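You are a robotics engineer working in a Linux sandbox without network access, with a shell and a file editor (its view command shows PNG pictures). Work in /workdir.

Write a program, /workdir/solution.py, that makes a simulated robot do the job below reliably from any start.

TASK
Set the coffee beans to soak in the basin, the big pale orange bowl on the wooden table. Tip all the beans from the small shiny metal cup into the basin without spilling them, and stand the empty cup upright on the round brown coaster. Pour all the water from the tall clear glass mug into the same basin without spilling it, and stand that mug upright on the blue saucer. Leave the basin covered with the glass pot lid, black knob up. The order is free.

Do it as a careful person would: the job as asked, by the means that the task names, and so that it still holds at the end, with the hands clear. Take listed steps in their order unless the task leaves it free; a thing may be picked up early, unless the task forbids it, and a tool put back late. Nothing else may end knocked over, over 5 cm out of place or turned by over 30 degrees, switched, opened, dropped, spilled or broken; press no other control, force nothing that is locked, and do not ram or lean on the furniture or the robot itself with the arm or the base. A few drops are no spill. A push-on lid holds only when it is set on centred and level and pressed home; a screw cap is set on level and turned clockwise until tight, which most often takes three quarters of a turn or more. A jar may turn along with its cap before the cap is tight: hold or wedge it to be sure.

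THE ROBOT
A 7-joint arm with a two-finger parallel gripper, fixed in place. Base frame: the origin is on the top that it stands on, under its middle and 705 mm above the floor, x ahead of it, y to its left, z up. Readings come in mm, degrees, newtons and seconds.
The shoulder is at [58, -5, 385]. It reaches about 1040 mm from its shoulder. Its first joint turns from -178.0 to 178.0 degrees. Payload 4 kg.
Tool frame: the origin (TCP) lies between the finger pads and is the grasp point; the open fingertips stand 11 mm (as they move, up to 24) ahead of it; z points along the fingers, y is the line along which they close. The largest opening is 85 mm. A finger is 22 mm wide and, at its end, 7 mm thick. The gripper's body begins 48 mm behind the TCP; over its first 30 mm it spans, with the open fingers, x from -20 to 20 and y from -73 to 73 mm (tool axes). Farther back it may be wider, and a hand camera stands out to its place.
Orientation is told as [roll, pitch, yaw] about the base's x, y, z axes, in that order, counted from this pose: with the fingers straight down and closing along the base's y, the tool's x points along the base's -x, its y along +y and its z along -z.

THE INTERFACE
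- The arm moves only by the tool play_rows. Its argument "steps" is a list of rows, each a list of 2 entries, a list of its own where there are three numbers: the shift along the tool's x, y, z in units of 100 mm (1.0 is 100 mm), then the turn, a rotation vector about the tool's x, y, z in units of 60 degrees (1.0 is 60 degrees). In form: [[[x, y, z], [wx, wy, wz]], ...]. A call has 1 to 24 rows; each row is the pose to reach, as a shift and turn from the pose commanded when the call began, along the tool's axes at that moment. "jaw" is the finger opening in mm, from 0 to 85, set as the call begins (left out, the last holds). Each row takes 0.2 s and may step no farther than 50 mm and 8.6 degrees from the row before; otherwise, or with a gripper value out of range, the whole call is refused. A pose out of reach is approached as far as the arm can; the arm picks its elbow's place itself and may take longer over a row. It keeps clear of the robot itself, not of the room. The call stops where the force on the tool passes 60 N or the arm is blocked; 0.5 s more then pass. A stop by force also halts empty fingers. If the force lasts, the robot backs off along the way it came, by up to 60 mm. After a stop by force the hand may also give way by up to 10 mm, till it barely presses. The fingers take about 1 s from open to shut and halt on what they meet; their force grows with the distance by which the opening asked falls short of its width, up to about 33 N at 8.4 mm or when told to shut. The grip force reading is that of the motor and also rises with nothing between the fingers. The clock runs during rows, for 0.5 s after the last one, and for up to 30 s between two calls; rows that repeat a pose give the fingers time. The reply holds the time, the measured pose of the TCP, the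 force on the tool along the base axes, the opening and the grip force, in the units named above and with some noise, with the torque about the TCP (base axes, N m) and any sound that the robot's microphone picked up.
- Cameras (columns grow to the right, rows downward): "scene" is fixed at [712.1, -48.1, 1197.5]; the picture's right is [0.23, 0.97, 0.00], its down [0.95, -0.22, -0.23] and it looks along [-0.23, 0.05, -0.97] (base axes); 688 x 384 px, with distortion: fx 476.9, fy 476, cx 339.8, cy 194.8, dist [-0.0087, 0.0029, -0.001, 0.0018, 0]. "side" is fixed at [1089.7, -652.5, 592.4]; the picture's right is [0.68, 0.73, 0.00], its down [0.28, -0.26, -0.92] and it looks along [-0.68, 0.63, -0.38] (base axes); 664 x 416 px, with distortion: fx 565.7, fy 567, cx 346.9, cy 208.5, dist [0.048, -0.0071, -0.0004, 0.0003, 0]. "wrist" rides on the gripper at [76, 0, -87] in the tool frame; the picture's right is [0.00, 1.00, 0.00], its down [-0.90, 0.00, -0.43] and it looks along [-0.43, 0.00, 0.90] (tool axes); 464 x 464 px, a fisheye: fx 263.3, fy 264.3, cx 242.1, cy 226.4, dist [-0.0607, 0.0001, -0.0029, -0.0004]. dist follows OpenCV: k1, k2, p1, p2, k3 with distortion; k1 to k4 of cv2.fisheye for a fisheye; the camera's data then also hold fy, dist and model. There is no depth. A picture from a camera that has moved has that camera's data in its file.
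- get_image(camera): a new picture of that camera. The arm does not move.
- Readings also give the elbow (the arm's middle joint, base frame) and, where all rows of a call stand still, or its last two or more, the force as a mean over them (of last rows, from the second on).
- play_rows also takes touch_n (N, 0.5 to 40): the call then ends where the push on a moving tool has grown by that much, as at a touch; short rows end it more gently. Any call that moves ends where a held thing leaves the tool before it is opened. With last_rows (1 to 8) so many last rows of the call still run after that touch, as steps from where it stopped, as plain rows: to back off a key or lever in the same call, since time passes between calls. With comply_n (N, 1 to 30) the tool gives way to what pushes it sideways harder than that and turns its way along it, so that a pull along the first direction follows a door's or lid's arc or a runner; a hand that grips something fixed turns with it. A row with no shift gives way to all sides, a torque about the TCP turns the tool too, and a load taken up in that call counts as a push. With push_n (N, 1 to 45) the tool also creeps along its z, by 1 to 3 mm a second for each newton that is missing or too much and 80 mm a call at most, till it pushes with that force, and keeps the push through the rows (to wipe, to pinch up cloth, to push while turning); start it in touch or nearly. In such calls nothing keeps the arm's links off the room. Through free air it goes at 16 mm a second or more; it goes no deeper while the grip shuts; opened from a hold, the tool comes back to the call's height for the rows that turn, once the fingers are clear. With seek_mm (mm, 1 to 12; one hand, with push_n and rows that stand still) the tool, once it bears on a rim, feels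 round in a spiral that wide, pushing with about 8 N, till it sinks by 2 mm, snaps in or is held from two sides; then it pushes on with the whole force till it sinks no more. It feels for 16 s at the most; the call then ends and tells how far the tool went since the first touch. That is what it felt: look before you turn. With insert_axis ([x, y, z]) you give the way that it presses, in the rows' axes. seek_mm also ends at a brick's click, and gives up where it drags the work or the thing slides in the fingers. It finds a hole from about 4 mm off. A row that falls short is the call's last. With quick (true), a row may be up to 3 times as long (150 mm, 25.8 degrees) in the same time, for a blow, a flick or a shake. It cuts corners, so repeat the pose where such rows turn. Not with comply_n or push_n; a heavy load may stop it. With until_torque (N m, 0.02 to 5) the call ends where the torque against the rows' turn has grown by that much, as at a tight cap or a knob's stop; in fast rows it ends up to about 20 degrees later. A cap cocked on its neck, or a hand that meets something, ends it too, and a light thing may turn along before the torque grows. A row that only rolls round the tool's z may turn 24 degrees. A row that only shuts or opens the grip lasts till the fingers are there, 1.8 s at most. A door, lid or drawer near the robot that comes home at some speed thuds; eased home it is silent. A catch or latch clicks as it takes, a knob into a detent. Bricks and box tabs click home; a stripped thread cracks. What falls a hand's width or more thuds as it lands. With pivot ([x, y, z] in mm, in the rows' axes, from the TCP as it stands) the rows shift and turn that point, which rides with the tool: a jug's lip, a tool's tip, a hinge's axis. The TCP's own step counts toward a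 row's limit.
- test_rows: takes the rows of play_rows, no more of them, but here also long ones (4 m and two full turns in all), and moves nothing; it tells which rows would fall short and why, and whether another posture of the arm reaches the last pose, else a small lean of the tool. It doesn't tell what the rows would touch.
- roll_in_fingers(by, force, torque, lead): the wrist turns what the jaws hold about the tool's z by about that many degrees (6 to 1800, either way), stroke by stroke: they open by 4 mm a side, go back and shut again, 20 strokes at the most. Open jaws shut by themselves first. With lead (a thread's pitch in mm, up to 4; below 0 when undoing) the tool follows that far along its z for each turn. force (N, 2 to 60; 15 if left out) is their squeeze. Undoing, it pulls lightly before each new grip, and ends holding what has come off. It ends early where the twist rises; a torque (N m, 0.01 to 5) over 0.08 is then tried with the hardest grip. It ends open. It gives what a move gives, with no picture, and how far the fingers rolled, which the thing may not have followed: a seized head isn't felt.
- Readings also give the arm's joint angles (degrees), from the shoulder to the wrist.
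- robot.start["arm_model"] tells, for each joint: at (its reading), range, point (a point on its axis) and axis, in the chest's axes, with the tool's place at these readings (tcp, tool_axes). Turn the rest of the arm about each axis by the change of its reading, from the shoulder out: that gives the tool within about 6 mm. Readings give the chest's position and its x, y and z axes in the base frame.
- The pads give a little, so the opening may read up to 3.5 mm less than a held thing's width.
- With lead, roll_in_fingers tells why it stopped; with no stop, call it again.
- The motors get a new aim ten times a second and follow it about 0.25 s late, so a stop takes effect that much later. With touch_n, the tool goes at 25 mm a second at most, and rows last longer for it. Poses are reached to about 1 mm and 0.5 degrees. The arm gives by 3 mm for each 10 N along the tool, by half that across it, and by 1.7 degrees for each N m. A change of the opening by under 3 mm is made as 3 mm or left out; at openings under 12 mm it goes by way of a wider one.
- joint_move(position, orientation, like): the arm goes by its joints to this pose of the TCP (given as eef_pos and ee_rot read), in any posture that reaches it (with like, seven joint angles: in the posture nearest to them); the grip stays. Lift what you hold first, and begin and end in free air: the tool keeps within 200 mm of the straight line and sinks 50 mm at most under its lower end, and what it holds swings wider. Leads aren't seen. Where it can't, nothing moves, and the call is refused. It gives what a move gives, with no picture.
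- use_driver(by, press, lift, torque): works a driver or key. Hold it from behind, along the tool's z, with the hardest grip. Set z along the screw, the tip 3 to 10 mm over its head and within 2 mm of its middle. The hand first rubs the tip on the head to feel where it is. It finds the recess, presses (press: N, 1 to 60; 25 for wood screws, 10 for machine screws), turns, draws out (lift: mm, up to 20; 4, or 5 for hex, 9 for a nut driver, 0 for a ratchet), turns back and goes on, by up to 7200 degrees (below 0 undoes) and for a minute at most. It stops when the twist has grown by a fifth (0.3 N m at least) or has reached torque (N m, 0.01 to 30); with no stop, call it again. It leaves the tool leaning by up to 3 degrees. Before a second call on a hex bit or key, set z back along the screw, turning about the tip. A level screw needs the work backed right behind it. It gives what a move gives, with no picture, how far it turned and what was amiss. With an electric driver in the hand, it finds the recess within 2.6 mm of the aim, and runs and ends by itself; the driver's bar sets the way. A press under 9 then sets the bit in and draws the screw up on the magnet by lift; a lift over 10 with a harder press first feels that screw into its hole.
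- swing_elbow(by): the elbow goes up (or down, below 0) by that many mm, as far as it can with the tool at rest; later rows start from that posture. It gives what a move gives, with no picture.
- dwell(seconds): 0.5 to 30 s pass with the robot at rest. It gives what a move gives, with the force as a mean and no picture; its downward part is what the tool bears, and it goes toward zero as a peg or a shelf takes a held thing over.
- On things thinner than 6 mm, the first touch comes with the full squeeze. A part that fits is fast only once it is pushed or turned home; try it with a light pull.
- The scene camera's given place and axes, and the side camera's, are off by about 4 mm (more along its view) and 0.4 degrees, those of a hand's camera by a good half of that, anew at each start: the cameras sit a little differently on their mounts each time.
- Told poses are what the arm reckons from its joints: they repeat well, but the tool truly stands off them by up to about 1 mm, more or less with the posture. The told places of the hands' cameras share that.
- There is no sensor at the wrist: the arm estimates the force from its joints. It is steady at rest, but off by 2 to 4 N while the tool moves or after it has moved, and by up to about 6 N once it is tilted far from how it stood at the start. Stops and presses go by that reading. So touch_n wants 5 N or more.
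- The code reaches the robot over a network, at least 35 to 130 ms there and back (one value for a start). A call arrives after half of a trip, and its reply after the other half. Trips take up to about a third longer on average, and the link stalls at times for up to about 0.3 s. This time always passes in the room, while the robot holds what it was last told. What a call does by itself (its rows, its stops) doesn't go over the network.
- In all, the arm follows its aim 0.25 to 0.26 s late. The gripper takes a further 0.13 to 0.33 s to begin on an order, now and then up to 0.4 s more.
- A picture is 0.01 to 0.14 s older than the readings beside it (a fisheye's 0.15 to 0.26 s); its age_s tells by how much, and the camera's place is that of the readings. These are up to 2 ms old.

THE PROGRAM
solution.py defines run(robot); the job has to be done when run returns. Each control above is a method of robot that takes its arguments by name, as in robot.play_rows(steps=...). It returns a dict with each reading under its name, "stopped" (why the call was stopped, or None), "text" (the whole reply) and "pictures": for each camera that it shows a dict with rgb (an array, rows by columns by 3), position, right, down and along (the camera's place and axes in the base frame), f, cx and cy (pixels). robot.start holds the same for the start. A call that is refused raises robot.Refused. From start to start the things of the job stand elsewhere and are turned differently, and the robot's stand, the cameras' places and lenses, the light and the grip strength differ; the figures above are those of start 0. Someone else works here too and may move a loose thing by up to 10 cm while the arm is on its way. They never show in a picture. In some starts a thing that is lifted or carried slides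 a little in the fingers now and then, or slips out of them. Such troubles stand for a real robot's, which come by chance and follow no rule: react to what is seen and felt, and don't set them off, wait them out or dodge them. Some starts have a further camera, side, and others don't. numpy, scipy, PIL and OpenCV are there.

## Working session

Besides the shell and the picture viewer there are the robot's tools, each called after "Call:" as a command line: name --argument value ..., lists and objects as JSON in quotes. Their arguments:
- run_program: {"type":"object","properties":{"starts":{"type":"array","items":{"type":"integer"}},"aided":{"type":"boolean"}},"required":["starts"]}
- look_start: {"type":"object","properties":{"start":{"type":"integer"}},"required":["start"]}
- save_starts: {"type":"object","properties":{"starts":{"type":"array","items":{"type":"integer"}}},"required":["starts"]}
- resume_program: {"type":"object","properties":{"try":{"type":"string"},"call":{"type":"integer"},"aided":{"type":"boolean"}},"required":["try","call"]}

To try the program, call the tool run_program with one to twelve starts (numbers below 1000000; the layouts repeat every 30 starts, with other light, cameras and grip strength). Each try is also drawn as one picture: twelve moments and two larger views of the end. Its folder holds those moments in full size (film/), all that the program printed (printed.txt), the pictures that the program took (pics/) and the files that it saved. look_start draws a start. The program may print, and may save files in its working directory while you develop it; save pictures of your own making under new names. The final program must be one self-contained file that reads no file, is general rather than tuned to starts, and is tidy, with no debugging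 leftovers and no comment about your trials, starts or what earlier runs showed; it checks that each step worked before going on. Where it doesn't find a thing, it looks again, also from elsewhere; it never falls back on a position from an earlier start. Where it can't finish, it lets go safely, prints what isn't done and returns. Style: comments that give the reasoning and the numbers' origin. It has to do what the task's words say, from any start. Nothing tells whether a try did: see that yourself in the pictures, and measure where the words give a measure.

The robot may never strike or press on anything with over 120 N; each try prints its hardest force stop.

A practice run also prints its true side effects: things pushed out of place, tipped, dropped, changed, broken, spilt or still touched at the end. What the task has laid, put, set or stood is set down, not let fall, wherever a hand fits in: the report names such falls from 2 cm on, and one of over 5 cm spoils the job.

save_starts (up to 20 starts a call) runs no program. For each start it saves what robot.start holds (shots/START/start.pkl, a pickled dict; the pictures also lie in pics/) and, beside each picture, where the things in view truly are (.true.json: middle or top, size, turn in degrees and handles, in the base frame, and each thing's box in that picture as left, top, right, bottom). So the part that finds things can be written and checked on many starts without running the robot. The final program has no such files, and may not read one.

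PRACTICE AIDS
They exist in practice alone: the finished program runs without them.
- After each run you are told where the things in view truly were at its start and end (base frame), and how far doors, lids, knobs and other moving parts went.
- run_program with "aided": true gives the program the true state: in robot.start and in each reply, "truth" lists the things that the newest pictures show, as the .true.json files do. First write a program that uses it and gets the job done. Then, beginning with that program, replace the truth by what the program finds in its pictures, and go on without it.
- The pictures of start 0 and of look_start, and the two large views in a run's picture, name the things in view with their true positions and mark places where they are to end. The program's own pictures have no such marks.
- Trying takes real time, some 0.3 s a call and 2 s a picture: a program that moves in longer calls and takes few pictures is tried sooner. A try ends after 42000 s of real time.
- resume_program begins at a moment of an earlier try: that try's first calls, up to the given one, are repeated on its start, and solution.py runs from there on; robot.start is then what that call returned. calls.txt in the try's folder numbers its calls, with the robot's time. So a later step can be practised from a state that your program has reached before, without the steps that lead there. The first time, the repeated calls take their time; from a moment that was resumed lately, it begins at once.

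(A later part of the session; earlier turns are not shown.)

```bash
cd /workdir && cat src/50_job.py
```

```text
# ----------------------------------------------------------------------------------------------
# The job.
# ----------------------------------------------------------------------------------------------

LIKELY, SURE = 0.4, 0.7  # search scores: worth a closer look, and beyond doubt
NEARBY = 135  # a thing is first sought this far round its last place, as it may be moved by 100
WIDTH = {"cup": 61.5, "mug": 76.5, "lid": 41.4}  # what the opening reads with the thing held
ON_TARGET = {"cup": 12, "mug": 9, "lid": 9}  # how far off its target's middle a thing may stand


class Job:
    def __init__(self, robot):
        self.robot = robot
        self.where = {}
        self.planner = Planner(Kinematics(robot.start), self.where)
        self.arm = Arm(robot, self.planner)
        self.missing = set(SIZE)  # to be sought all over the table
        self.unsure = set()  # to be confirmed from close by before the hand goes low
        self.refuted = []  # (name, place) where a closer look found nothing
        self.handle = None  # azimuth of the mug's handle
        self.held = None  # the Grip on what is in the hand
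        self.way_back = None  # the path that rights a tipped vessel
        self.emptied = set()
        self.camera_error = 0.0  # how far the wrist camera's told place is off along the tool's y

    # -- looking -------------------------------------------------------------------------------

    def wrist_picture(self):
        arm, data = self.arm, self.robot.get_image(camera="wrist")["pictures"]["wrist"]
        picture = Picture(data, -self.camera_error * arm.R[:, 1])
        parts = gripper_parts(arm.gap)
        if self.held and self.held.name == "cup":
            parts.append(self.held.in_tool(cylinder_points((0, 0), 35, (0, 72))))
        picture.hide(arm.p + part @ arm.R.T for part in parts)
        return picture

    def scene_picture(self):
        picture = Picture(self.robot.get_image(camera="scene")["pictures"]["scene"])
        tcp, tool, joints, _ = (a[0] for a in self.planner.kin.forward(self.arm.q[None]))
        hand = ball_points(np.c_[place_balls(HAND, tcp, tool), HAND[:, 3] + 6])
        links = [at_height(joints[0], PLATE_TOP), *joints[[1, 3, 5]]]
        links = ball_points(np.c_[links, np.full(4, LINK_RADIUS + 7)])
        picture.hide([*hand, *(np.vstack(links[i:i + 2]) for i in range(3)),
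                      cylinder_points(POSTS[0], 36, (PLATE_TOP, 1000))])
        return picture

    def search(self, name, picture, middle, half):
        """The best match round a place, as (score, place)."""
        search = Search(picture, middle, half, 2 if picture.fisheye else 3)
        m, score = getattr(search, "empty_" + name if name in self.emptied else name)()
        score[distance(m.xy, self.planner.kin.shoulder) > 1040] = 0
        for other, place in self.where.items():
            pair = TARGET.get(name) == other or TARGET.get(other) == name
            stacked = pair and max(place[2], middle[2]) > 0
            in_hand = self.held and self.held.name == other
            if other != name and other not in self.missing and not stacked and not in_hand:
                score[distance(m.xy, place) < SIZE[name][0] + SIZE[other][0] - 30] = 0
        if name in self.missing:
            for place in (place for other, place in self.refuted if other == name):
                score[distance(m.xy, place) < 40] *= 0.5
        best, xy = m.peaks(score, 1)[0]
        return best, at_height(xy, middle[2])

    def locate(self, name, picture):
        """Measure a thing's place in a wrist picture; tells whether the thing is there."""
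        score, place = self.search(name, picture, self.where[name], NEARBY)
        if score < LIKELY:
            return False
        self.where[name] = refine(picture, name, place)
        return True

    def lose(self, name):
        self.missing.add(name)
        self.refuted.append((name, self.where[name]))
        return Setback(f"the {name} is not where it was")

    def take_stock(self, picture, middle, half):
        """Seek what is missing, the plainest things first, and note what has been moved."""
        for name in ("saucer", "lid", "cup", "basin", "coaster", "mug"):
            if self.held and self.held.name == name:
                continue
            if name in self.missing:
                score, place = self.search(name, picture, at_height(middle, 0), half)
                found = score > (0.25 if name == "mug" else LIKELY)  # glass shows faintly
            else:
                score, place = self.search(name, picture, self.where[name], NEARBY)
                # The scene camera's own error reaches 25 mm.
                found = (score > (0.5 if name == "mug" else SURE) and name not in self.emptied
                         and distance(place, self.where[name]) > 30)
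            if found:
                self.where[name] = place
                self.missing.discard(name)
                if name == "mug" or score < SURE:
                    self.unsure.add(name)

    def survey(self):
        """Bring all places up to date, by the scene camera and, failing that, the wrist's."""
        shoulder, scene = self.planner.kin.shoulder, self.robot.start["pictures"]["scene"]
        for swing in (0, 45, -90):  # the arm may hide a thing
            goal = self.arm.q + [swing, 0, 0, 0, 0, 0, 0]
            ignore, load = ([self.held.name], self.held.balls()) if self.held else ((), None)
            way = np.linspace(self.arm.q, goal, 12)
            if not swing or self.planner.posture_cost(way, ignore, load).max() < 3:
                self.arm.joint_leg(self.arm.q, goal)
                self.take_stock(self.scene_picture(), shoulder, 1040)
            if not self.missing:
                break
        if not self.held:
            table = azimuth(np.mean([scene["position"], *self.where.values()], 0) - shoulder)
            for bearing, reach in itertools.product((0, 35, 70, -35, -70), (380, 720)):
                spot = shoulder + reach * heading(table + bearing)
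                if self.missing and self.hover(spot):
                    self.take_stock(self.wrist_picture(), spot, 300)
            for name in sorted(self.unsure - self.missing):
                self.inspect(name)
        if self.missing:
            raise Setback("not found: " + ", ".join(sorted(self.missing)))

    def hover(self, place):
        """Put the wrist camera high over a place, if the arm can."""
        for _, posture in self.planner.overviews(place, self.arm.q):
            if self.arm.travel(posture):
                return True
        return False

    def inspect(self, name):
        """Confirm a thing from high above, and see which way the mug's handle points."""
        for _ in range(2):
            place = self.where[name]
            if not self.hover(place):
                break
            picture = self.wrist_picture()
            if not self.locate(name, picture):
                break
            if distance(place, self.where[name]) < 45:  # else the view is too oblique
                if name == "mug":
                    self.handle = handle_direction(picture, self.where[name])
                self.unsure.discard(name)
                return
        raise self.lose(name)

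    def locate_past_load(self, target):
        """Measure the target from over it, or from beside it where the load hides it."""
        if self.locate(target, self.wrist_picture()):
            return
        grip, start = self.held, self.arm.here
        full = grip.name != "lid" and grip.name not in self.emptied
        pitches = (0,) if full or grip.name == "lid" else (0, 20, 45)
        for _, pose in self.planner.lookouts(grip, self.arm.q, start, target, pitches):
            self.arm.go(pose)
            found = self.locate(target, self.wrist_picture())
            self.arm.go(start)
            if found:
                return
        raise self.lose(target)

    # -- handling ------------------------------------------------------------------------------

    def grasp(self, options):
        """Carry out the first grasp (cost, grip, azimuth, posture, ...) that the arm can get to."""
        option = next((option for option in options if self.arm.travel(option[3])), None)
        if option is None:
            raise Setback("no way to grasp")
        grip, az = option[1:3]
        name, planned = grip.name, self.where[grip.name]
        picture = self.wrist_picture()
        if not self.locate(name, picture):
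            raise self.lose(name)
        if distance(planned, self.where[name]) > 30:
            self.unsure |= {name} & {"mug"}
            raise Setback(f"the {name} has been moved")
        if name == "mug":
            self.handle = handle_direction(picture, self.where[name])
            if abs(wrap(self.handle - az - grip.handle)) > 12:
                raise Setback("the mug's handle points another way")
        way = self.planner.approach(grip, self.where[name], az)
        self.arm.go(way[1:3])
        self.check_still_there(name)
        if self.arm.move(way[3:], speed=40, touch_n=8):
            raise Setback(f"the hand met something on its way round the {name}")
        if abs(self.arm.jaw(0) - WIDTH[name]) > 5:
            raise Setback(f"the fingers missed the {name}")
        self.held = grip
        if name == "cup":  # the fingers have centred it, which shows the camera's sideways error
            self.calibrate()
        return option

    def check_still_there(self, name):
        picture = self.wrist_picture()
        score, place = self.search(name, picture, self.where[name], NEARBY)
        if distance(place, self.where[name]) > 10 and score > 0.5:
            self.where[name] = place
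            self.unsure |= {name} & {"mug"}
            raise Setback(f"the {name} has been moved")

    def calibrate(self):
        picture = Picture(self.robot.get_image(camera="wrist")["pictures"]["wrist"])
        seen = refine(picture, "cup", at_height(self.arm.p, self.where["cup"][2]))
        self.camera_error = float((seen - self.arm.p) @ self.arm.R[:, 1])

    def check_grip(self):
        if abs(self.arm.gap - WIDTH[self.held.name]) > 5:
            raise Setback(f"the {self.held.name} has slipped out")
        self.wrist_picture()

    def lower(self, place, az):
        """Set what is held down on a place, by touch."""
        grip = self.held
        above = grip.upright(place, az, LIFT)
        if self.arm.p[2] > above.p[0, 2]:
            self.arm.go(self.planner.carry(grip, self.arm.here, above)[-2:], speed=100)
        for _ in range(3):  # the force reading may jump in free air, so a high touch is repeated
            before = self.arm.p[2]
            if not self.arm.move(grip.upright(place, az, -14), speed=12, touch_n=6):
                raise Setback(f"nothing bears the {grip.name}")
            if self.arm.p[2] < place[2] + grip.height + 6 or before - self.arm.p[2] < 2:
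                break
        self.arm.jaw(85)
        self.where[grip.name], self.held = place, None
        if grip.handle is not None:
            self.handle = az + grip.handle
        way = self.planner.approach(grip, place, az)[::-1]
        return Path(way.p + (self.arm.p - way.p[0]), way.R)

    def turn_mug(self):
        """Turn the mug where it stands, just off the table, so that its handle points away."""
        _, grip, az, _, by = self.grasp(self.planner.twists(self.handle))
        place = self.where["mug"]
        self.arm.go(grip.tool(place + 3 * UP, turn(UP, az + np.linspace(0, by, 9))), speed=20, spin=25)
        self.arm.go(self.lower(place, az + by)[1:], speed=100)

    def pick_up(self, name):
        pour = name != "lid" and name not in self.emptied
        options = self.planner.errands(name, pour, self.handle if name == "mug" else None)
        for _ in range(3):
            if not options and name == "mug":
                self.turn_mug()
                options = self.planner.errands(name, pour, self.handle)
        self.grasp(options)
        self.arm.go(self.arm.shifted(LIFT * UP), speed=50)
        self.check_grip()

    def pour(self):
        grip, arm, planner = self.held, self.arm, self.planner
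        for _ in range(3):
            for _, az, side, _ in planner.pours(grip, arm.q, arm.here):
                tips = planner.tipping(grip, az, side)[0]
                way = planner.carry(grip, arm.here, tips[:1])
                if arm.can_follow(way + tips):
                    break
            else:
                raise Setback(f"no way to pour from the {grip.name}")
            planned = self.where["basin"]
            arm.go(way[:-2])
            self.check_grip()
            self.locate_past_load("basin")
            if distance(planned, self.where["basin"]) < 30:
                break
        tips = planner.tipping(grip, az, side)[0]
        self.way_back = tips[::-1]
        arm.go(tips[:6], spin=20)  # nothing leaves before 60 degrees
        self.wrist_picture()
        arm.go(tips[6:], spin=8)
        arm.rest(1.5)
        self.check_grip()
        arm.go(self.way_back)
        self.way_back = None
        self.check_grip()
        self.emptied.add(grip.name)

    def put_on_target(self):
        grip, arm, planner = self.held, self.arm, self.planner
        name, target = grip.name, TARGET[grip.name]
        for _ in range(3):
            seat = planner.seat(target)
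            for _, az in planner.set_downs(grip, arm.q, arm.here, seat, [name, target]):
                way = planner.carry(grip, arm.here, grip.upright(seat, az, LIFT))
                if arm.can_follow(way):
                    break
            else:
                raise Setback(f"no way to set the {name} down")
            arm.go(way[:-2])
            self.check_grip()
            self.locate_past_load(target)
            if distance(seat, self.where[target]) < 30:
                break
        way = self.lower(planner.seat(target), az)
        arm.go(way[1:2], speed=80)
        self.wrist_picture()
        arm.go(way[2:], speed=120)

    def on_target(self, name):
        picture = self.wrist_picture()
        for thing in (name, TARGET[name]):
            if not self.locate(thing, picture):
                self.inspect(thing)
        return distance(self.where[name], self.where[TARGET[name]]) < ON_TARGET[name]

    def recover(self):
        """Get to a safe state: what is held upright and lifted, or else the hand open and clear."""
        arm = self.arm
        if self.held and abs(arm.jaw(0) - WIDTH[self.held.name]) > 5:
            self.where[self.held.name] = at_height(arm.p, 0)
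            self.unsure.add(self.held.name)
            self.held = None
        if self.way_back:
            nearest = np.abs(rotvec(self.way_back.R @ arm.R.T)).sum(1).argmin()
            arm.move(self.way_back[nearest:])
            self.way_back = None
        if not self.held and arm.p[2] < 200:
            arm.jaw(85)
            arm.move(arm.shifted(-70 * arm.R[:, 2]), speed=60)
        if arm.p[2] < 260:
            arm.move(arm.shifted((260 - arm.p[2]) * UP), speed=120)

    def errand(self, name):
        """Empty a vessel into the basin and stand it on its target, or put the lid on."""
        for _ in range(8):
            try:
                self.survey()
                if not self.held:
                    self.pick_up(name)
                if name != "lid" and name not in self.emptied:
                    self.pour()
                self.put_on_target()
                if self.on_target(name):
                    return True
                print(f"The {name} stands off the middle of the {TARGET[name]}.")
            except Setback as setback:
                print(f"Looking again: {setback}.")
                self.recover()
        return False


def run(robot):
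    job = Job(robot)
    for name in ("cup", "mug", "lid"):
        if not job.errand(name):
            print(f"Not done: {name}")
            return
    job.recover()
    print("Done.")
```

```bash
cd /workdir && cat dev/harness.py && cat t3.py && cat data.py && cat mock.py && cat t.py && cat tv2.py t8.py tplan.py
```

```text
# ---- development harness (not part of the final program) ----
import json, time, sys, pickle
np.set_printoptions(precision=1, suppress=True, linewidth=200)
NM={'cup of coffee beans':'cup','popcorn bowl':'basin','cork coaster':'coaster','glass mug':'mug','saucer':'saucer','glass pot lid':'lid'}
OVERRIDE=True
class Proxy:
    def __init__(s, robot):
        s.r=robot; s.start=robot.start; s.Refused=robot.Refused; s.T={}; s.job=None; s.n=0; s.t=0; s.rel=None; s.pics=[]; s.take(robot.start,'start')
    def place(s,n):
        t=s.T[n]; c=np.array(t['centre'],float)
        if n=='mug': c=c-19.5*heading(t['yaw'])
        return at_height(c,t['foot_top_z'][0])
    def take(s,o,what):
        for t in o.get('truth') or []:
            n=NM.get(t['name'])
            if not n: continue
            old=s.T.get(n); s.T[n]=t
            held=s.job and s.job.held and s.job.held.name==n
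            if old and not held and (np.abs(np.subtract(old['centre'],t['centre'])).max()>2 or abs(old['tilt']-t['tilt'])>1):
                print(f'    [{s.n}] TRUTH {n} moved during {what}',old['centre'],'->',t['centre'],'yaw',old['yaw'],t['yaw'],'tilt',t['tilt'])
    def __getattr__(s,k):
        f=getattr(s.r,k)
        def g(**a):
            o=f(**a); s.n+=1; s.take(o,k); who=[sys._getframe(i).f_code.co_name for i in (1,2,3)]
            if 't' in o: s.t=o['t']
            if k=='get_image':
                j=s.job; s.pics.append(dict(n=s.n,cam=a['camera'],who=who,p=j.arm.p.tolist(),R=j.arm.R.tolist(),q=j.arm.q.tolist(),gap=j.arm.gap,held=j.held and [j.held.name,j.held.dip,j.held.height,j.held.handle],emptied=sorted(j.emptied),err=j.camera_error,truth=dict(s.T),seen=[NM[t['name']] for t in o.get('truth') or [] if t['name'] in NM],where={k:v.tolist() for k,v in j.where.items()},pos=list(map(float,o['pictures'][a['camera']]['position']))))
                json.dump(s.pics,open('log.json','w'))
            elif 'eef_pos' in o:
                x=''; j=s.job
                if j.held and j.held.name in s.T and any(NM.get(t['name'])==j.held.name for t in o.get('truth') or []):
                    R=Rotation.from_euler('xyz',o['ee_rot'],degrees=True).as_matrix()@FINGERS_DOWN; A=R@hand_axes(0,j.held.dip).T
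                    t=s.T[j.held.name]; rel=(np.array(t['centre'])-o['eef_pos'])@A
                    x=f" rel {rel} tilt {t['tilt']} / {np.degrees(np.arccos(A[2,2])):.0f}"
                snd=o.get('sound') or o.get('sounds') or ''
                print(f"    [{s.n}] {o['t']:.1f} {k[:5]} {who[2] if who[1] in ('go','travel','joint_leg') else who[1]} {np.array(o['eef_pos'])} F{np.array(o['contact_force'])} gap {o['finger_gap']} {o['grip_force']}{x} {(o['stopped'] or '')[:70]} {snd}")
            return o
        return g
_init=Job.__init__
def _i(self,robot): _init(self,robot); robot.job=self
Job.__init__=_i
_locate=Job.locate
def _l(self,name,picture):
    P=self.robot; sc,pl=self.search(name,picture,self.where[name],NEARBY); old=self.where[name]; ok=_locate(self,name,picture)
    who=sys._getframe(1).f_code.co_name
    if name not in P.T: print(f'  locate {name} {who} score {sc:.2f} ok {ok} {self.where[name]}'); return ok
    tr=P.place(name); e=(self.where[name] if ok else pl)-tr; y=self.arm.R[:,1]
    print(f'  locate {name} {who} score {sc:.2f} ok {ok} err {e[:2]} lateral {e@y:.1f}')
    blind=self.held and self.held.name=='cup' and name=='coaster' and distance(self.arm.p,tr)<60
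    if OVERRIDE and not blind and distance(old,tr)<NEARBY and (not ok or distance(e,0*e)>7):
        print('  OVERRIDE',name); self.where[name]=at_height(tr,old[2]); return True
    return ok
Job.locate=_l
_hd=handle_direction
def handle_direction(picture,place):
    h=_hd(picture,place); T=PROXY.T
    if 'mug' not in T: print('  handle',h); return h
    e=float(wrap(h-T['mug']['yaw'])); print(f'  handle {h} err {e:.0f}')
    if OVERRIDE and abs(e)>6: print('  OVERRIDE handle'); return T['mug']['yaw']
    return h
_ts=Job.take_stock
def _t(self,*a):
    _ts(self,*a); P=self.robot
    print('  stock',{n:(int(distance(p,P.place(n))) if n in P.T else p.round().tolist()) for n,p in self.where.items()},'missing',self.missing,'unsure',self.unsure)
Job.take_stock=_t
_g=Job.grasp
def _gg(self,options):
    print('  GRASP',[(round(float(o[0]),1),o[1].name,o[1].dip,o[1].height,o[1].handle,round(float(o[2])))+tuple(o[4:]) for o in options[:2]]); o=_g(self,options); print('  camera error',round(self.camera_error,2)); return o
Job.grasp=_gg
_run=run
def run(robot):
    global PROXY
    PROXY=Proxy(robot); t=time.time(); _run(PROXY)
    print('END sim',PROXY.t,'calls',PROXY.n,'real',round(time.time()-t),'cpu',round(time.process_time()))
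from data import *
D=load()
RIM={'cup':(((29.7,.5),(31.7,.5)),70),'mug':(((36,.5),(39,.5),(32,-.35),(43,-.35)),150),'lid':(((103,.5),(107,.5),(95,-.35),(115,-.35)),4)}
def fit_grip(picture,p,R,grip,faint=float(os.environ.get('F',.012)),dbg=False):
    radii,top=RIM[grip.name]
    angles=np.arange(0,360,4.0)
    field=np.dstack(edges(logarithm(picture.rgb),faint))
    if grip.name=='lid': field*=picture.clear[...,None]
    first=best=np.r_[grip.in_tool([0,0,top]),grip.dip]
    beams=best[None]
    for span,n,blur,keep in (((21,2,16,21),(29,3,17,15),2.5,8),((1.5,1.5,1.5,2.4),(5,3,5,5),1.2,3),((.8,.6,.8,1),(5,3,5,5),1,1)):
        f=cv2.GaussianBlur(field,(0,0),blur)
        g=(beams[:,None]+np.array(list(itertools.product(*(np.linspace(-s,s,k) for s,k in zip(span,n)))))).reshape(-1,4)
        H=hand_axes(0,g[:,3]); score=0
        for r,k in radii:
            uv=picture.project(p+(g[:,None,:3]+(r*heading(angles))@H)@R.T)
            t=np.roll(uv,-1,1)-np.roll(uv,1,1); a=2*np.arctan2(t[...,0],-t[...,1]); w=np.linalg.norm(t,axis=-1)
            v=cv2.remap(f,uv,None,cv2.INTER_LINEAR)
            if grip.name=='lid': w=w*0+1
            score=score+k*((v[...,0]*np.cos(a)+v[...,1]*np.sin(a))*w).sum(1)/w.sum(1)
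        over=((CAMERA-g[:,:3])*H[:,2]).sum(1)
        score=score*ramp(over,5,20)
        beams=g[np.argsort(-score)[:keep]]
    best=beams[0]
    x,y,z=hand_axes(0,best[3])@best[:3]
    return score.max(),replace(grip,dip=best[3],ahead=-x,height=top-z),y
if __name__=='__main__':
  nm=sys.argv[1]; ims={}
  for e in D:
    if e['cam']=='wrist' and e['held'] and e['held'][0]==nm and e['who'][1]!='locate_past_load':
        g=grip(e); pic=picture(e,hide_cup=False); t0=time.time(); sc,f,y=fit_grip(pic,e['p'],e['R'],g)
        t=e['truth'][nm]; A=e['R']@hand_axes(0,f.dip).T
        c=np.array([-f.ahead,0,SIZE[nm][1]/2-f.height])+(19.5*heading(g.handle) if nm=='mug' else 0)
        err=(e['p']+A@c-t['centre'])@A
        print(tag(e),e['who'][1][:8],'score %.2f  ddip %5.1f ahead %5.1f dh %5.1f y %4.1f | tilt fit %5.1f true %3d err'%(sc,f.dip-g.dip,f.ahead,f.height-g.height,y,np.degrees(np.arccos(A[2,2])),t['tilt']),err,'%.1fs'%(time.time()-t0))
import sys,glob,time,pickle,json,os
exec(''.join(open(f).read() for f in sorted(glob.glob('src/*.py'))))
from mont import mont
np.set_printoptions(precision=1,suppress=True,linewidth=170)
def load_run(d):
    L=json.load(open(d+'/log.json')); fs=sorted(f for f in glob.glob(d+'/pics/*.png') if not f.split('/')[-1].startswith('000'))
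    out=[]; k=0
    for e in L:
        while k<len(fs):
            j=json.load(open(fs[k][:-4]+'.json')); k+=1
            if fs[k-1].endswith(e['cam']+'.png') and np.allclose(j['position'],e['pos'],atol=.11): e['file']=fs[k-1]; e['lens']=j; e['run']=d.split('/')[-1]; e['p']=np.array(e['p']); e['R']=np.array(e['R']); out.append(e); break
    return out
def load(pat='*'): return [e for d in sorted(glob.glob('runs/'+pat)) if os.path.exists(d+'/log.json') for e in load_run(d)]
def true(e,n):
    t=e['truth'][n]; c=np.array(t['centre'],float)
    if n=='mug': c=c-19.5*heading(t['yaw'])
    return at_height(c,t['foot_top_z'][0])
def grip(e): return Grip(*e['held']) if e['held'] else None
def raw(e): d=dict(e['lens']); d['rgb']=cv2.imread(e['file'])[...,::-1]; return d
def picture(e,err=True,hide_cup=True):
    d=raw(e)
    if e['cam']=='scene': return Picture(d)
    pic=Picture(d,-e['err']*e['R'][:,1]*err); parts=gripper_parts(e['gap']); g=grip(e)
    if g and g.name=='cup' and hide_cup: parts.append(g.in_tool(cylinder_points((0,0),35,(0,72))))
    pic.hide(e['p']+part@e['R'].T for part in parts); return pic
def tag(e): return e['run'][1:3]+'/'+e['run'].split('start')[1]+':'+str(e['n'])
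def show(es,cols=4,fn=None,size=348):
    ims=[]
    for e in es:
        im=fn(e) if fn else cv2.imread(e['file']); im=np.ascontiguousarray(im)
        im=cv2.resize(im,(size,int(size*im.shape[0]/im.shape[1])),interpolation=cv2.INTER_AREA if im.shape[1]>size else cv2.INTER_CUBIC)
        cv2.putText(im,tag(e),(3,14),0,.5,(0,255,255),1); ims.append(im)
    cv2.imwrite('v/t.png',mont(ims,cols,ims[0].shape[1],ims[0].shape[0]))
import sys,glob,time,pickle,json
import tplan
exec(''.join(open(f).read() for f in sorted(glob.glob('src/*.py'))))
np.set_printoptions(precision=1,suppress=True,linewidth=170)
class Refused(Exception): pass
class Mock:
    Refused=Refused
    def __init__(s,seed,move=None,verbose=False):
        s.start,s.W,s.h=tplan.layout(seed); s.kin=Kinematics(s.start); s.q=np.array(s.start['joint angles'],float); s.gap=85.3; s.held=None; s.t=0; s.n=0; s.pics=0
        s.move=move; s.rng=np.random.default_rng(seed); s.mingap=(99,''); s.v=verbose; s.poured={}
    def pose(s): p,R=s.kin.forward(s.q[None])[:2]; return p[0],R[0]
    def reply(s,stopped=None):
        p,R=s.pose(); s.n+=1
        return {'t':s.t,'eef_pos':p.tolist(),'ee_rot':Rotation.from_matrix(R@FINGERS_DOWN).as_euler('xyz',degrees=True).tolist(),'joint angles':s.q.tolist(),'finger_gap':s.gap,'stopped':stopped,'text':'','contact_force':[0,0,0]}
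    def update(s):
        p,R=s.pose()
        if s.held:
            n,off,A=s.held; s.W[n]=p+R@off; M=R@A
            if n=='mug': s.h=float(azimuth(M[:,0]))
            if M[2,2]<-0.3: s.poured[n]=distance(s.W[n]+M[:,2]*SIZE[n][1],s.W['basin']).round()
        if s.move and s.move!=(s.held or [0])[0] and distance(p,s.W[s.move])<200 and p[2]<300:
            for _ in range(100):
                new=s.W[s.move]+s.rng.uniform(50,100)*heading(s.rng.uniform(0,360))
                if all(distance(new,v)>SIZE[k][0]+SIZE[s.move][0]+30 for k,v in s.W.items() if k!=s.move) and distance(new,s.kin.shoulder)<940 and (np.abs(new[:2]-PLATE_MIDDLE)-PLATE_HALF).max()>SIZE[s.move][0]+15: s.W[s.move]=new; break
            s.move=None
    def play_rows(s,steps,jaw=None,touch_n=None):
        p0,R0=s.pose(); a=np.array(steps,float); assert 1<=len(a)<=24
        d=np.diff(np.r_[np.zeros((1,2,3)),a],axis=0); assert np.linalg.norm(d[:,0],axis=1).max()<=.5 and np.linalg.norm(d[:,1],axis=1).max()<=8.6/60,np.linalg.norm(d,axis=2).max(0)
        if jaw is not None:
            if jaw>80:
                s.gap=85.3
                if s.held: s.W[s.held[0]]=s.W[s.held[0]].copy()
                s.held=None
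            elif not s.held:
                s.gap=0
                for n in WIDTH:
                    if distance(p0,s.W[n])<12 and p0[2]<s.W[n][2]+SIZE[n][1]+8: s.held=(n,(s.W[n]-p0)@R0,R0.T@turn(UP,s.h)); s.gap=WIDTH[n]
        last=p0
        for sh,w in a:
            p=p0+R0@sh*100; R=R0@turn(w,60.); s.t+=max(.2,np.linalg.norm(p-last)/25 if touch_n else 0); last=p
            for _ in range(4): q,e,_=s.kin.step(s.q[None],p[None],R[None]); s.q=q[0]
            s.update()
            if e[0]>3: return s.reply('short')
            if s.held and touch_n:
                n=s.held[0]; floor=max([0]+[SEAT[k] for k in SEAT if distance(s.W[k],s.W[n])<SIZE[k][0]])
                if s.W[n][2]<floor: s.t+=.5; return s.reply('touch')
        s.t+=.5; return s.reply()
    def test_rows(s,steps): return {'text':'every row is in reach'}
    def dwell(s,seconds): s.t+=seconds; return s.reply()
    def joint_move(s,position,orientation,like): s.t+=1+np.abs(np.array(like)-s.q).max()/25; s.q=np.array(like); s.update(); return s.reply()
    def get_image(s,camera): s.pics+=1; return {'pictures':{camera:s.start['pictures'][camera]}}
def search(self,name,picture,middle,half):
    w=self.robot.W[name]
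    if self.held and self.held.name=='cup' and name=='coaster' and distance(self.arm.p,w)<60 and picture.fisheye: return 0.1,middle
    if np.abs(w-middle)[:2].max()>half: return 0.1,middle
    return 0.9,at_height(w+(0 if picture.fisheye else np.array([8,-9,0])),middle[2])
Job.search=search
def refine(picture,name,place): return place
def handle_direction(picture,place): return M.h
if __name__=='__main__':
  for seed in eval(sys.argv[1]):
    mv=sys.argv[2] if len(sys.argv)>2 else None
    if mv=='any': mv=list(SIZE)[(seed+seed//30)%6]
    M=Mock(seed,mv); t=time.time(); print('==',seed,mv); run(M)
    print('   sim %.0f calls %d pics %d cpu %.0f'%(M.t,M.n,M.pics,time.time()-t),{n:round(float(distance(M.W[n],M.W[k]))) for n,k in TARGET.items()},M.poured,flush=True)
from data import *
D=load()
def torque(kin,q,load):
    tcp,R,J,A=(a[0] for a in kin.forward(np.array(q)[None])); z=R[:,2]
    pts=[(2.33,(J[1]+J[3])/2),(.93,J[3]+.24*(J[5]-J[3])),(.678,J[3]+.86*(J[5]-J[3])),(.678,J[5]+45*z),(.5,J[5]+130*z),(1.2,J[5]+220*z),(load,tcp)]
    return sum(m*9.81*np.cross((p-J[1])/1000,-UP)@A[1] for m,p in pts)
for run in sorted({e['run'] for e in D}):
    s=int(run.split('start')[1]); kin=Kinematics(pickle.load(open(f'shots/{s}/start.pkl','rb')))
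    for e in D:
        if e['run']==run and e['who'][1] in('check_still_there',) and 'cup' in e['emptied'] and 'mug' not in e['emptied']:
            q=np.array(e['q'])[None]; R=e['R'][None]
            for d in np.linspace(0,85,10):
                for _ in range(3): q=kin.step(q,(e['p']+d*e['R'][:,2])[None],R)[0]
            q0=q.copy(); p0=kin.forward(q)[0]
            for _ in range(4): q=kin.step(q,p0+30*UP,R)[0]
            qq=q.copy(); qq[0,1]=q0[0,1]
            print(tag(e),q0[0],'torque',round(torque(kin,q0[0],.62),1),'r',distance(p0[0],(60,0)).round(),'lift dq',(q-q0)[0],'frozen shoulder ->',(kin.forward(qq)[0]-p0)[0])
    print('  max empty',max(round(torque(kin,e['q'],0),1) for e in D if e['run']==run))
import sys,pickle,time,glob
import tplan
exec(''.join(open(f).read() for f in sorted(glob.glob('src/*.py'))))
class R:
    def __init__(s,st): s.start=st
    def get_image(s,camera): return {'pictures':s.start['pictures']}
out={}
for s in eval(sys.argv[1]):
    st,W,h=tplan.layout(s); job=Job(R(st)); pic=job.scene_picture(); S=Search(pic,job.planner.kin.shoulder*[1,1,0],1040,3); r={}
    for n in SIZE:
        m,sc=getattr(S,n)(); sc[distance(m.xy,(60,0))>1040]=0
        for o in SIZE:
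            if o!=n: sc[distance(m.xy,W[o])<SIZE[n][0]+SIZE[o][0]-30]=0
        d=distance(m.xy,W[n]); t,xy=m.peaks(np.where(d<35,sc,0),1)[0]
        r[n]=(t,xy-W[n][:2],m.peaks(np.where(d>50,sc,0),3),m.clear[d<SIZE[n][0]].mean(),W[n])
    out[s]=r
pickle.dump(out,open(sys.argv[2],'wb'))
import pickle,numpy as np
O={**pickle.load(open('v/a.pkl','rb')),**pickle.load(open('v/b.pkl','rb'))}
for n in O[0]:
    r=[(s,)+o[n] for s,o in O.items()]; v=[a for a in r if a[4]>.9]
    print(n,'visible',len(v),'true',np.percentile([a[1] for a in v],[0,5,25,50]).round(2),'false',np.percentile([a[3][0][0] for a in r],[50,90,100]).round(2),'maxerr',max(np.hypot(*a[2]) for a in v).round())
    print('   wrong',[(a[0],round(a[1],2),round(float(a[4]),1),round(a[3][0][0],2),a[3][0][1].round().tolist()) for a in r if a[3][0][0]>a[1] and a[3][0][0]>.25])
    print('   low',[(a[0],round(a[1],2),round(float(a[4]),1)) for a in r if a[1]<.4])
for ref in ('mug','cup','basin'):
    res={n:[np.hypot(*(o[n][1]-o[ref][1])) for o in O.values() if o[n][3]>.9 and o[ref][3]>.9 and o[ref][0]>.45] for n in O[0] if n!=ref}
    print(ref,{n:np.percentile(v,[50,90,100]).round(1).tolist() for n,v in res.items()})
print({n:np.percentile([np.hypot(*o[n][1]) for o in O.values() if o[n][3]>.9],[50,90,100]).round(1).tolist() for n in O[0]})
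import pickle,json,glob,time,sys
exec(open('src/10_geometry.py').read()+open('src/20_planner.py').read())
np.set_printoptions(precision=1,suppress=True,linewidth=170)
NM={'cup of coffee beans':'cup','popcorn bowl':'basin','cork coaster':'coaster','glass mug':'mug','saucer':'saucer','glass pot lid':'lid'}
def layout(s):
    st=pickle.load(open(f'shots/{s}/start.pkl','rb')); W={}
    for f in glob.glob(f'shots/{s}/pics/*.true.json'):
        for t in json.load(open(f))['things']:
            c=np.array(t['centre'])
            if NM[t['name']]=='mug': c=c-19.5*heading(t['yaw']); h=t['yaw']
            W[NM[t['name']]]=at_height(c,0)
    return st,W,h
if __name__=='__main__':
  for s in eval(sys.argv[1]):
    st,W,h=layout(s); P=Planner(Kinematics(st),W); out=f'{s:2d}'
    def show(n,r,t): return f' | {n} {time.time()-t:.1f}s '+(f'c{r[0][0]:.1f} dip{r[0][1].dip} h{r[0][1].height} az{r[0][2]:.0f} hd{r[0][1].handle or 0:.0f}' if r else 'NONE')
    t=time.time(); r=P.errands('cup',True); out+=show('cup',r,t); W['cup']=P.seat('coaster')
    for k in range(4):
        t=time.time(); r=P.errands('mug',True,h); out+=show('mug',r,t)
        if r: break
        t=time.time(); r=P.twists(h); out+=show('twist',r,t)
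        if not r: break
        out+=f' by{r[0][4]}'; h+=r[0][4]
    o=P.overviews(W['mug'],np.array(st['joint angles'])); out+=f' ov{o[0][0]:.1f}' if o else ' NOOV'
    W['mug']=P.seat('saucer')
    t=time.time(); r=P.errands('lid',False); out+=show('lid',r,t)
    print(out,flush=True)
```

```bash
cd /workdir && ls runs && cat runs/010_start1/printed.txt | cut -c1-220 | head -150; ls runs/010_start1 runs/010_start1/pics | head -60
```

```text
003_start0
004_start0
005_start2
006_start4
010_start1
010_start14
010_start33
010_start38
010_start49
010_start60
011_start10
011_start11
011_start12
011_start13
011_start15
011_start16
011_start17
011_start3
011_start5
011_start6
011_start7
011_start9
012_start18
012_start20
012_start21
012_start22
012_start23
012_start24
012_start25
012_start26
012_start27
012_start28
012_start29
012_start31
  stock {'saucer': 9, 'lid': 14, 'cup': 19, 'basin': 15, 'coaster': 18, 'mug': 4} missing set() unsure {'mug'}
    [2] 7.8 joint travel [ 654.7 -341.4  288.5] F[-0.8  0.2  0.1] gap 85.1 0.1  
    [3] 11.9 joint travel [ 495.5 -803.2  314.9] F[ 0.  -1.1 -0.9] gap 85.1 0.1  
  locate mug inspect score 0.90 ok True err [-1.3  2.6] lateral -0.1
  handle 10.0 err -117
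  OVERRIDE handle
  GRASP [(5.8, 'cup', 35, 42, None, -75), (5.8, 'cup', 35, 42, None, -90)]
    [5] 21.2 joint <genexpr> [ 365.5 -593.6 1032.8] F[ 0.1 -1.3  0.4] gap 85.1 0.2  
Looking again: the arm refused a move (it found no way there; nothing moved).
  stock {'saucer': 9, 'lid': 14, 'cup': 19, 'basin': 15, 'coaster': 18, 'mug': 2} missing set() unsure set()
  GRASP [(5.8, 'cup', 35, 42, None, -75), (5.8, 'cup', 35, 42, None, -90)]
    [7] 31.3 joint travel [ 859.5 -340.8  565.1] F[ 0.9 -2.2  0.8] gap 85.1 0.0  
    [8] 33.6 joint joint_leg [760.4 -45.  241.9] F[ 1.1 -1.4  1. ] gap 85.1 0.0  
    [9] 36.0 joint joint_leg [448.   97.3 134.7] F[ 0.6 -2.3 -0.5] gap 85.1 0.1  
  locate cup grasp score 0.98 ok True err [1.1 1.1] lateral -1.3
    [11] 37.9 play_ grasp [438.4 172.1  90.3] F[-0.5 -1.1  0.3] gap 85.1 0.1  
    [13] 42.2 play_ grasp [456.1 105.3  41.6] F[-0.4 -0.5  0.6] gap 85.1 0.0  
    [14] 45.0 play_ grasp [455.8 104.8  41.6] F[-0.4 -0.4  1.2] gap 60.3 25.5  
  camera error -0.66
    [16] 46.9 play_ pick_up [455.5 105.   71.7] F[ 0.3 -0.5 -1. ] gap 60.3 24.6 rel [ 0.9 -0.7 -6.7] tilt 0 / 0  
    [19] 50.9 play_ pour [ 477.1 -217.3  162.5] F[-0.9  0.7 -1.3] gap 60.3 25.0 rel [ 0.8 -0.1 -6.5] tilt 0 / 1  
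  locate basin locate_past_load score 0.53 ok True err [-3.4 -4.2] lateral 3.4
    [22] 55.0 play_ pour [ 487.4 -198.4  150.1] F[-0.5 -0.2 -0.9] gap 60.3 25.1 rel [ 1.3 -0.1 -6.5] tilt 50 / 50  
    [24] 59.5 play_ pour [ 483.4 -204.5  141.3] F[-0.3  0.6 -0.8] gap 60.3 24.9 rel [ 0.8 -0.  -6.9] tilt 76 / 76  
    [25] 63.9 play_ pour [ 476.3 -217.3  139.7] F[-0.2 -0.8 -1. ] gap 60.3 24.6 rel [ 1.3 -0.1 -6.3] tilt 103 / 103  
    [26] 68.3 play_ pour [ 465.5 -233.6  180.5] F[-0.5 -0.8 -1.1] gap 60.3 24.4 rel [ 1.3  0.2 -6.6] tilt 130 / 130  
    [27] 70.4 dwell pour [ 465.6 -233.4  180.3] F[-0.4 -0.7 -1.3] gap 60.3 25.1 rel [ 1.2 -0.4 -7.3] tilt 130 / 130  
    [29] 75.8 play_ pour [ 482.5 -207.4  144.4] F[ 0.2 -0.9 -0.6] gap 60.3 24.8 rel [ 0.6 -0.5 -6.4] tilt 0 / 0  
    [32] 78.3 play_ put_on_target [393.2 -52.4 162.8] F[-1.4 -1.3 -0.2] gap 60.3 25.3 rel [ 0.9 -1.  -6.8] tilt 0 / 0  
  locate coaster locate_past_load score 0.00 ok False err [-138.2 -151.7] lateral 94.7
    [35] 81.1 play_ locate_past_load [414.1  23.8 193.8] F[-2.3 -0.7 -0.8] gap 60.3 24.4 rel [ 1.1 -0.2 -7.1] tilt 45 / 45  
  locate coaster locate_past_load score 0.87 ok True err [-0.8 -0.7] lateral 0.6
    [37] 83.9 play_ locate_past_load [393.7 -52.3 162.1] F[-1.4  0.  -0.3] gap 60.3 24.8 rel [ 0.8 -0.5 -6.1] tilt 0 / 0  
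    [38] 85.8 play_ lower [397.  -35.8  78.2] F[-0.9  0.1  0.7] gap 60.3 24.6 rel [ 1.4 -0.7 -6.2] tilt 0 / 0  
    [39] 89.8 play_ lower [397.5 -35.8  48. ] F[-1.2 -0.7  1.3] gap 60.3 24.4 rel [ 1.3 -0.2 -7. ] tilt 0 / 0 stopped in row 17: the force on the tool changed by as much as was ask 
    [40] 92.4 play_ lower [396.5 -36.4  48. ] F[-0.5 -1.3  0.9] gap 85.1 0.0 rel [ 0.5  0.6 -7. ] tilt 0 / 0  
    [41] 94.6 play_ put_on_target [415.2  31.7  96.4] F[-0.5 -2.3 -0.4] gap 85.1 0.0  
    [43] 96.5 play_ put_on_target [399.9 -24.7 141.1] F[-0.3 -0.4  0.4] gap 85.1 0.0  
  locate cup on_target score 0.93 ok True err [0.8 1.9] lateral -0.3
  locate coaster on_target score 0.05 ok False err [ -99.9 -109.1] lateral 68.1
  OVERRIDE coaster
  stock {'saucer': 9, 'lid': 14, 'cup': 2, 'basin': 5, 'coaster': 0, 'mug': 2} missing set() unsure set()
  GRASP [(8.0, 'mug', 40, 142, -150.0, -83, np.float64(50.0)), (8.7, 'mug', 40, 142, -160.0, -73, np.float64(40.0))]
    [46] 100.3 joint <genexpr> [556.2  20.9 487.5] F[-0.4 -1.3 -0.9] gap 85.1 0.0  
    [47] 103.9 joint travel [ 694.9 -369.   910.8] F[ 0.2 -1.8 -0.6] gap 85.1 0.1  
    [48] 107.6 joint travel [ 375.1 -633.8  986.8] F[ 0.1 -2.5 -0.3] gap 85.1 0.1  
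    [49] 110.6 joint <genexpr> [ 492.4 -778.7  214.9] F[ 0.7 -0.9  0.7] gap 85.1 0.0  
  locate mug grasp score 0.89 ok True err [-1.3  2.1] lateral 1.1
  handle -14.0 err -141
  OVERRIDE handle
    [51] 113.0 play_ grasp [ 487.3 -727.8  196. ] F[-0.7  0.2  0.4] gap 85.1 0.1  
    [53] 118.0 play_ grasp [ 494.1 -791.3  142.7] F[-0.4 -0.6  0.4] gap 85.1 0.0  
    [54] 120.8 play_ grasp [ 494.4 -790.6  143.3] F[ 1.3 -0.1  0.7] gap 78.8 24.8  
  camera error -0.66
    [55] 124.0 play_ turn_mug [ 494.  -791.6  142.9] F[-0.5 -1.7 -3.9] gap 78.4 24.2 rel [-12.5  -8.1 -67.9] tilt 0 / 0  
    [56] 126.0 play_ lower [ 494.6 -792.4  142.7] F[-0.3 -1.  -0.2] gap 78.4 24.5 rel [-12.8  -7.5 -67.7] tilt 0 / 0 stopped in row 7: the force on the tool changed by as much as was aske 
    [57] 128.3 play_ lower [ 494.  -791.6  142.7] F[-0.8 -0.9  0.1] gap 85.1 0.1 rel [-11.3  -8.1 -67.7] tilt 0 / 0  
    [58] 131.0 play_ turn_mug [ 483.8 -783.6  215.5] F[-1.1 -1.3  0.2] gap 85.1 0.1  
  GRASP [(5.3, 'mug', 40, 142, -120.0, -423, np.float64(30.0)), (5.9, 'mug', 40, 142, -130.0, -413, np.float64(20.0))]
    [59] 134.8 joint <genexpr> [ 489.3 -780.9  380. ] F[-0.2  0.5  0.7] gap 85.1 0.1  
    [60] 136.9 joint <genexpr> [ 489.3 -780.5  214.4] F[-0.6 -0.5  0.2] gap 85.1 0.0  
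  locate mug grasp score 0.88 ok True err [-2.2  0.6] lateral 1.7
  handle -10.0 err 174
  OVERRIDE handle
    [62] 139.3 play_ grasp [ 467.8 -734.7  196.8] F[ 0.1 -0.8 -0.3] gap 85.1 0.1  
    [64] 144.4 play_ grasp [ 496.8 -792.8  142.8] F[-0.4 -0.3 -0.2] gap 85.1 0.1  
    [65] 146.8 play_ grasp [ 497.2 -792.5  142.9] F[-0.3 -0.3  0.2] gap 79.2 24.5  
  camera error -0.66
    [66] 149.2 play_ turn_mug [ 497.  -791.9  142.8] F[ 0.2 -0.9 -4.6] gap 79.2 25.0 rel [ -8.1 -14.9 -67.8] tilt 0 / 0  
    [67] 151.2 play_ lower [ 498.2 -793.7  142.7] F[ 0.6 -1.4  0. ] gap 79.2 25.1 rel [ -8.8 -15.3 -67.6] tilt 0 / 1 stopped in row 7: the force on the tool changed by as much as was aske 
    [68] 153.4 play_ lower [ 497.5 -792.8  142.9] F[ 0.1 -1.3 -0.1] gap 85.1 0.2 rel [ -7.8 -15.1 -67.8] tilt 0 / 0  
    [69] 156.1 play_ turn_mug [ 486.9 -785.9  215.2] F[ 0.1 -1.5  1. ] gap 85.1 0.1  
  GRASP [(7.7, 'mug', 18, 92, -70.0, -443), (8.0, 'mug', 18, 76, -70.0, -443)]
    [70] 162.0 joint travel [ 577.2 -861.6  377.8] F[ 2.  -1.7 -0.1] gap 85.1 0.1  
    [71] 166.3 joint travel [ 496.3 -780.5  215.2] F[ 0.6 -1.1  1.3] gap 85.1 0.0  
  locate mug grasp score 0.89 ok True err [-1.8  1.2] lateral 1.7
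  handle -16.0 err 138
  OVERRIDE handle
    [73] 169.2 play_ grasp [ 488.7 -710.5  118.7] F[-0.3 -1.4  0.6] gap 85.1 0.0  
Looking again: the mug has been moved.
    [75] 171.4 play_ recover [ 488.4 -710.6  118.6] F[-0.2 -1.5  0.6] gap 85.1 0.0  
    [76] 174.3 play_ recover [ 480.1 -645.   139. ] F[-0.6 -2.4 -0.2] gap 85.1 0.1  
    [77] 176.5 play_ recover [ 479.6 -643.9  260.6] F[-0.6 -0.7  0.4] gap 85.1 0.0  
  stock {'saucer': 9, 'lid': 14, 'cup': 2, 'basin': 5, 'coaster': 0, 'mug': 8} missing set() unsure {'mug'}
    [79] 183.5 joint hover [ 509.  -806.1  314.9] F[ 0.5 -0.9 -0.9] gap 85.1 0.0  
  locate mug inspect score 0.91 ok True err [-1.6  1.1] lateral 0.8
  handle -152.0 err 2
  GRASP [(7.7, 'mug', 18, 92, -70.0, -82), (7.8, 'mug', 18, 92, -80.0, -72)]
    [81] 189.5 joint travel [ 607.2 -845.9  421.1] F[ 0.3 -1.4  0.3] gap 85.1 0.1  
    [82] 193.9 joint travel [ 497.4 -779.2  215.3] F[-0.7 -1.2  0.3] gap 85.1 0.2  
  locate mug grasp score 0.89 ok True err [-2.3  0.5] lateral 2.2
  handle -152.0 err 2
    [84] 196.8 play_ grasp [ 487.6 -711.8  118.1] F[-0.6 -2.2  1.1] gap 85.1 0.1  
Looking again: the mug has been moved.
    [86] 198.9 play_ recover [ 487.2 -711.9  118.1] F[-0.4 -2.2  1.1] gap 85.1 0.0  
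    [87] 201.2 play_ recover [ 478.  -645.9  140.3] F[ 0.3 -1.4  0.4] gap 85.1 0.0  
    [88] 203.2 play_ recover [ 477.9 -646.   259.7] F[-1.1 -1.8 -0.1] gap 85.1 0.1  
  stock {'saucer': 9, 'lid': 14, 'cup': 2, 'basin': 5, 'coaster': 0, 'mug': 8} missing set() unsure {'mug'}
    [90] 205.1 joint hover [ 478.1 -646.4  380.4] F[-0.4 -1.7  1.1] gap 85.1 0.1  
    [91] 211.0 joint hover [ 508.4 -806.8  314.9] F[ 1.2 -0.2  0.2] gap 85.1 0.0  
  locate mug inspect score 0.90 ok True err [-2.4  1.3] lateral 1.4
  handle -152.0 err 2
  GRASP [(7.7, 'mug', 18, 92, -70.0, -82), (7.8, 'mug', 18, 92, -80.0, -72)]
    [93] 216.6 joint travel [ 579.8 -862.9  387.8] F[-0.1 -0.9 -0.2] gap 85.1 0.0  
    [94] 220.4 joint travel [ 496.1 -778.5  214.8] F[ 1.2 -1.4  0.4] gap 85.1 0.1  
  locate mug grasp score 0.89 ok True err [-2.2 -0. ] lateral 2.2
  handle -152.0 err 2
    [96] 223.4 play_ grasp [ 487.2 -713.   118.4] F[ 0.3 -1.4  1.1] gap 85.1 0.1  
Looking again: the mug has been moved.
    [98] 225.5 play_ recover [ 487.  -713.1  118.4] F[ 0.4 -1.3  1.1] gap 85.1 0.0  
    [99] 227.8 play_ recover [ 477.6 -647.4  140.3] F[ 0.4 -1.   0.5] gap 85.1 0.1  
    [100] 229.8 play_ recover [ 477.4 -646.9  259.6] F[-0.9 -1.4  0.7] gap 85.1 0.0  
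  stock {'saucer': 9, 'lid': 14, 'cup': 2, 'basin': 5, 'coaster': 0, 'mug': 10} missing set() unsure {'mug'}
    [102] 231.5 joint hover [ 476.3 -647.8  380.7] F[-1.  -2.  -0.2] gap 85.1 0.1  
    [103] 237.1 joint hover [ 508.3 -808.8  315.1] F[-0.1 -1.2  1.2] gap 85.1 0.0  
  locate mug inspect score 0.90 ok True err [-1.7  1.2] lateral 0.9
  handle -152.0 err 2
  GRASP [(7.7, 'mug', 18, 92, -70.0, -82), (7.8, 'mug', 18, 92, -80.0, -72)]
    [105] 242.6 joint travel [ 578.9 -866.4  390.4] F[ 1.3 -1.6 -0.3] gap 85.1 0.1  
    [106] 246.6 joint travel [ 497.5 -778.9  215.3] F[ 0.1 -1.1  0.8] gap 85.1 0.0  
  locate mug grasp score 0.89 ok True err [-2.6 -0.7] lateral 2.7
  handle -8.0 err 146
  OVERRIDE handle
    [108] 249.4 play_ grasp [ 486.5 -713.1  118.3] F[-0.2 -2.2  0.9] gap 85.1 0.0  
Looking again: the mug has been moved.
    [110] 251.5 play_ recover [ 486.2 -713.   118.1] F[-0.2 -2.1  0.9] gap 85.1 0.0  
    [111] 253.7 play_ recover [ 476.8 -646.5  140.3] F[-0.6 -2.1  0.9] gap 85.1 0.0  
    [112] 255.7 play_ recover [ 476.4 -646.3  260. ] F[ 0.2 -1.4  0. ] gap 85.1 0.0  
  stock {'saucer': 9, 'lid': 14, 'cup': 2, 'basin': 5, 'coaster': 0, 'mug': 11} missing set() unsure {'mug'}
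    [114] 258.1 joint hover [ 475.8 -647.   378.9] F[ 0.4 -0.9  0.2] gap 85.1 0.0  
    [115] 264.5 joint hover [ 509.3 -809.1  315.5] F[ 0.8 -0.8  0.5] gap 85.1 0.0  
  locate mug inspect score 0.89 ok True err [-1.6  0.9] lateral 1.0
  handle -154.0 err 0
  GRASP [(7.7, 'mug', 18, 92, -70.0, -84), (8.0, 'mug', 18, 76, -70.0, -84)]
    [117] 270.0 joint travel [ 584.6 -866.7  397.1] F[ 0.1 -1.6 -0.1] gap 85.1 0.1  
    [118] 274.1 joint travel [ 497.9 -779.3  215.2] F[-0.4 -1.2  0.3] gap 85.1 0.0  
  locate mug grasp score 0.89 ok True err [-1.9  0.5] lateral 1.8
  handle -152.0 err 2
    [120] 277.0 play_ grasp [ 490.7 -711.4  117.7] F[ 0.9 -0.9  1.4] gap 85.1 0.1  
    [122] 281.3 play_ grasp [ 497.8 -792.5   92.8] F[-0.4 -0.5  1. ] gap 85.1 0.1  
    [123] 283.9 play_ grasp [ 498.8 -792.2   93.3] F[1.2 0.7 3.2] gap 78.1 24.9  
  camera error -0.66
    [124] 286.1 play_ pick_up [ 493.9 -785.8   93.8] F[-0.8 -0.5 -3.9] gap 78.1 24.7 rel [  8.  -16.6 -17.8] tilt 1 / 2 stopped in row 6: the arm was blocked; the commanded pose is now the m 
Looking again: a move fell short (stopped in row 6: the arm was blocked; the commanded pose is now the measured one).
    [125] 288.1 play_ recover [ 493.9 -785.5   93.7] F[-0.2 -1.1 -1.3] gap 78.1 23.9 rel [  8.2 -16.6 -17.7] tilt 1 / 2  
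    [126] 291.0 play_ recover [ 484.8 -770.8  168. ] F[ 0.2 -1.6 -5.7] gap 78.1 24.1 rel [  8.6 -16.6 -18. ] tilt 7 / 8 stopped in row 9: the arm was blocked; the commanded pose is now the m 
  stock {'saucer': 9, 'lid': 14, 'cup': 2, 'basin': 5, 'coaster': 0, 'mug': 28} missing set() unsure set()
    [129] 296.7 play_ pour [ 457.1 -196.9  226.8] F[-0.7 -1.1 -4.9] gap 78.1 24.6 rel [  8.8 -17.5 -17.7] tilt 5 / 6  
Looking again: a move fell short (out of reach).
    [130] 298.7 play_ recover [ 457.2 -197.1  226.7] F[-0.9 -1.  -5. ] gap 78.1 24.8 rel [  8.6 -17.6 -17.6] tilt 5 / 6  
runs/010_start1:
calls.txt
film
film.png
log.json
pics
printed.txt
solution.py

runs/010_start1/pics:
000_scene.json
000_scene.png
000_side.json
000_side.png
000_wrist.json
000_wrist.png
001_scene.json
001_scene.png
005_wrist.json
005_wrist.png
010_scene.json
010_scene.png
015_wrist.json
015_wrist.png
018_wrist.json
018_wrist.png
022_wrist.json
022_wrist.png
024_wrist.json
024_wrist.png
028_wrist.json
028_wrist.png
029_wrist.json
029_wrist.png
031_wrist.json
031_wrist.png
038_wrist.json
038_wrist.png
041_wrist.json
041_wrist.png
044_wrist.json
044_wrist.png
045_wrist.json
045_wrist.png
048_wrist.json
048_wrist.png
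055_wrist.json
055_wrist.png
058_wrist.json
058_wrist.png
059_scene.json
059_scene.png
066_wrist.json
066_wrist.png
068_wrist.json
068_wrist.png
080_wrist.json
080_wrist.png
082_wrist.json
082_wrist.png
```

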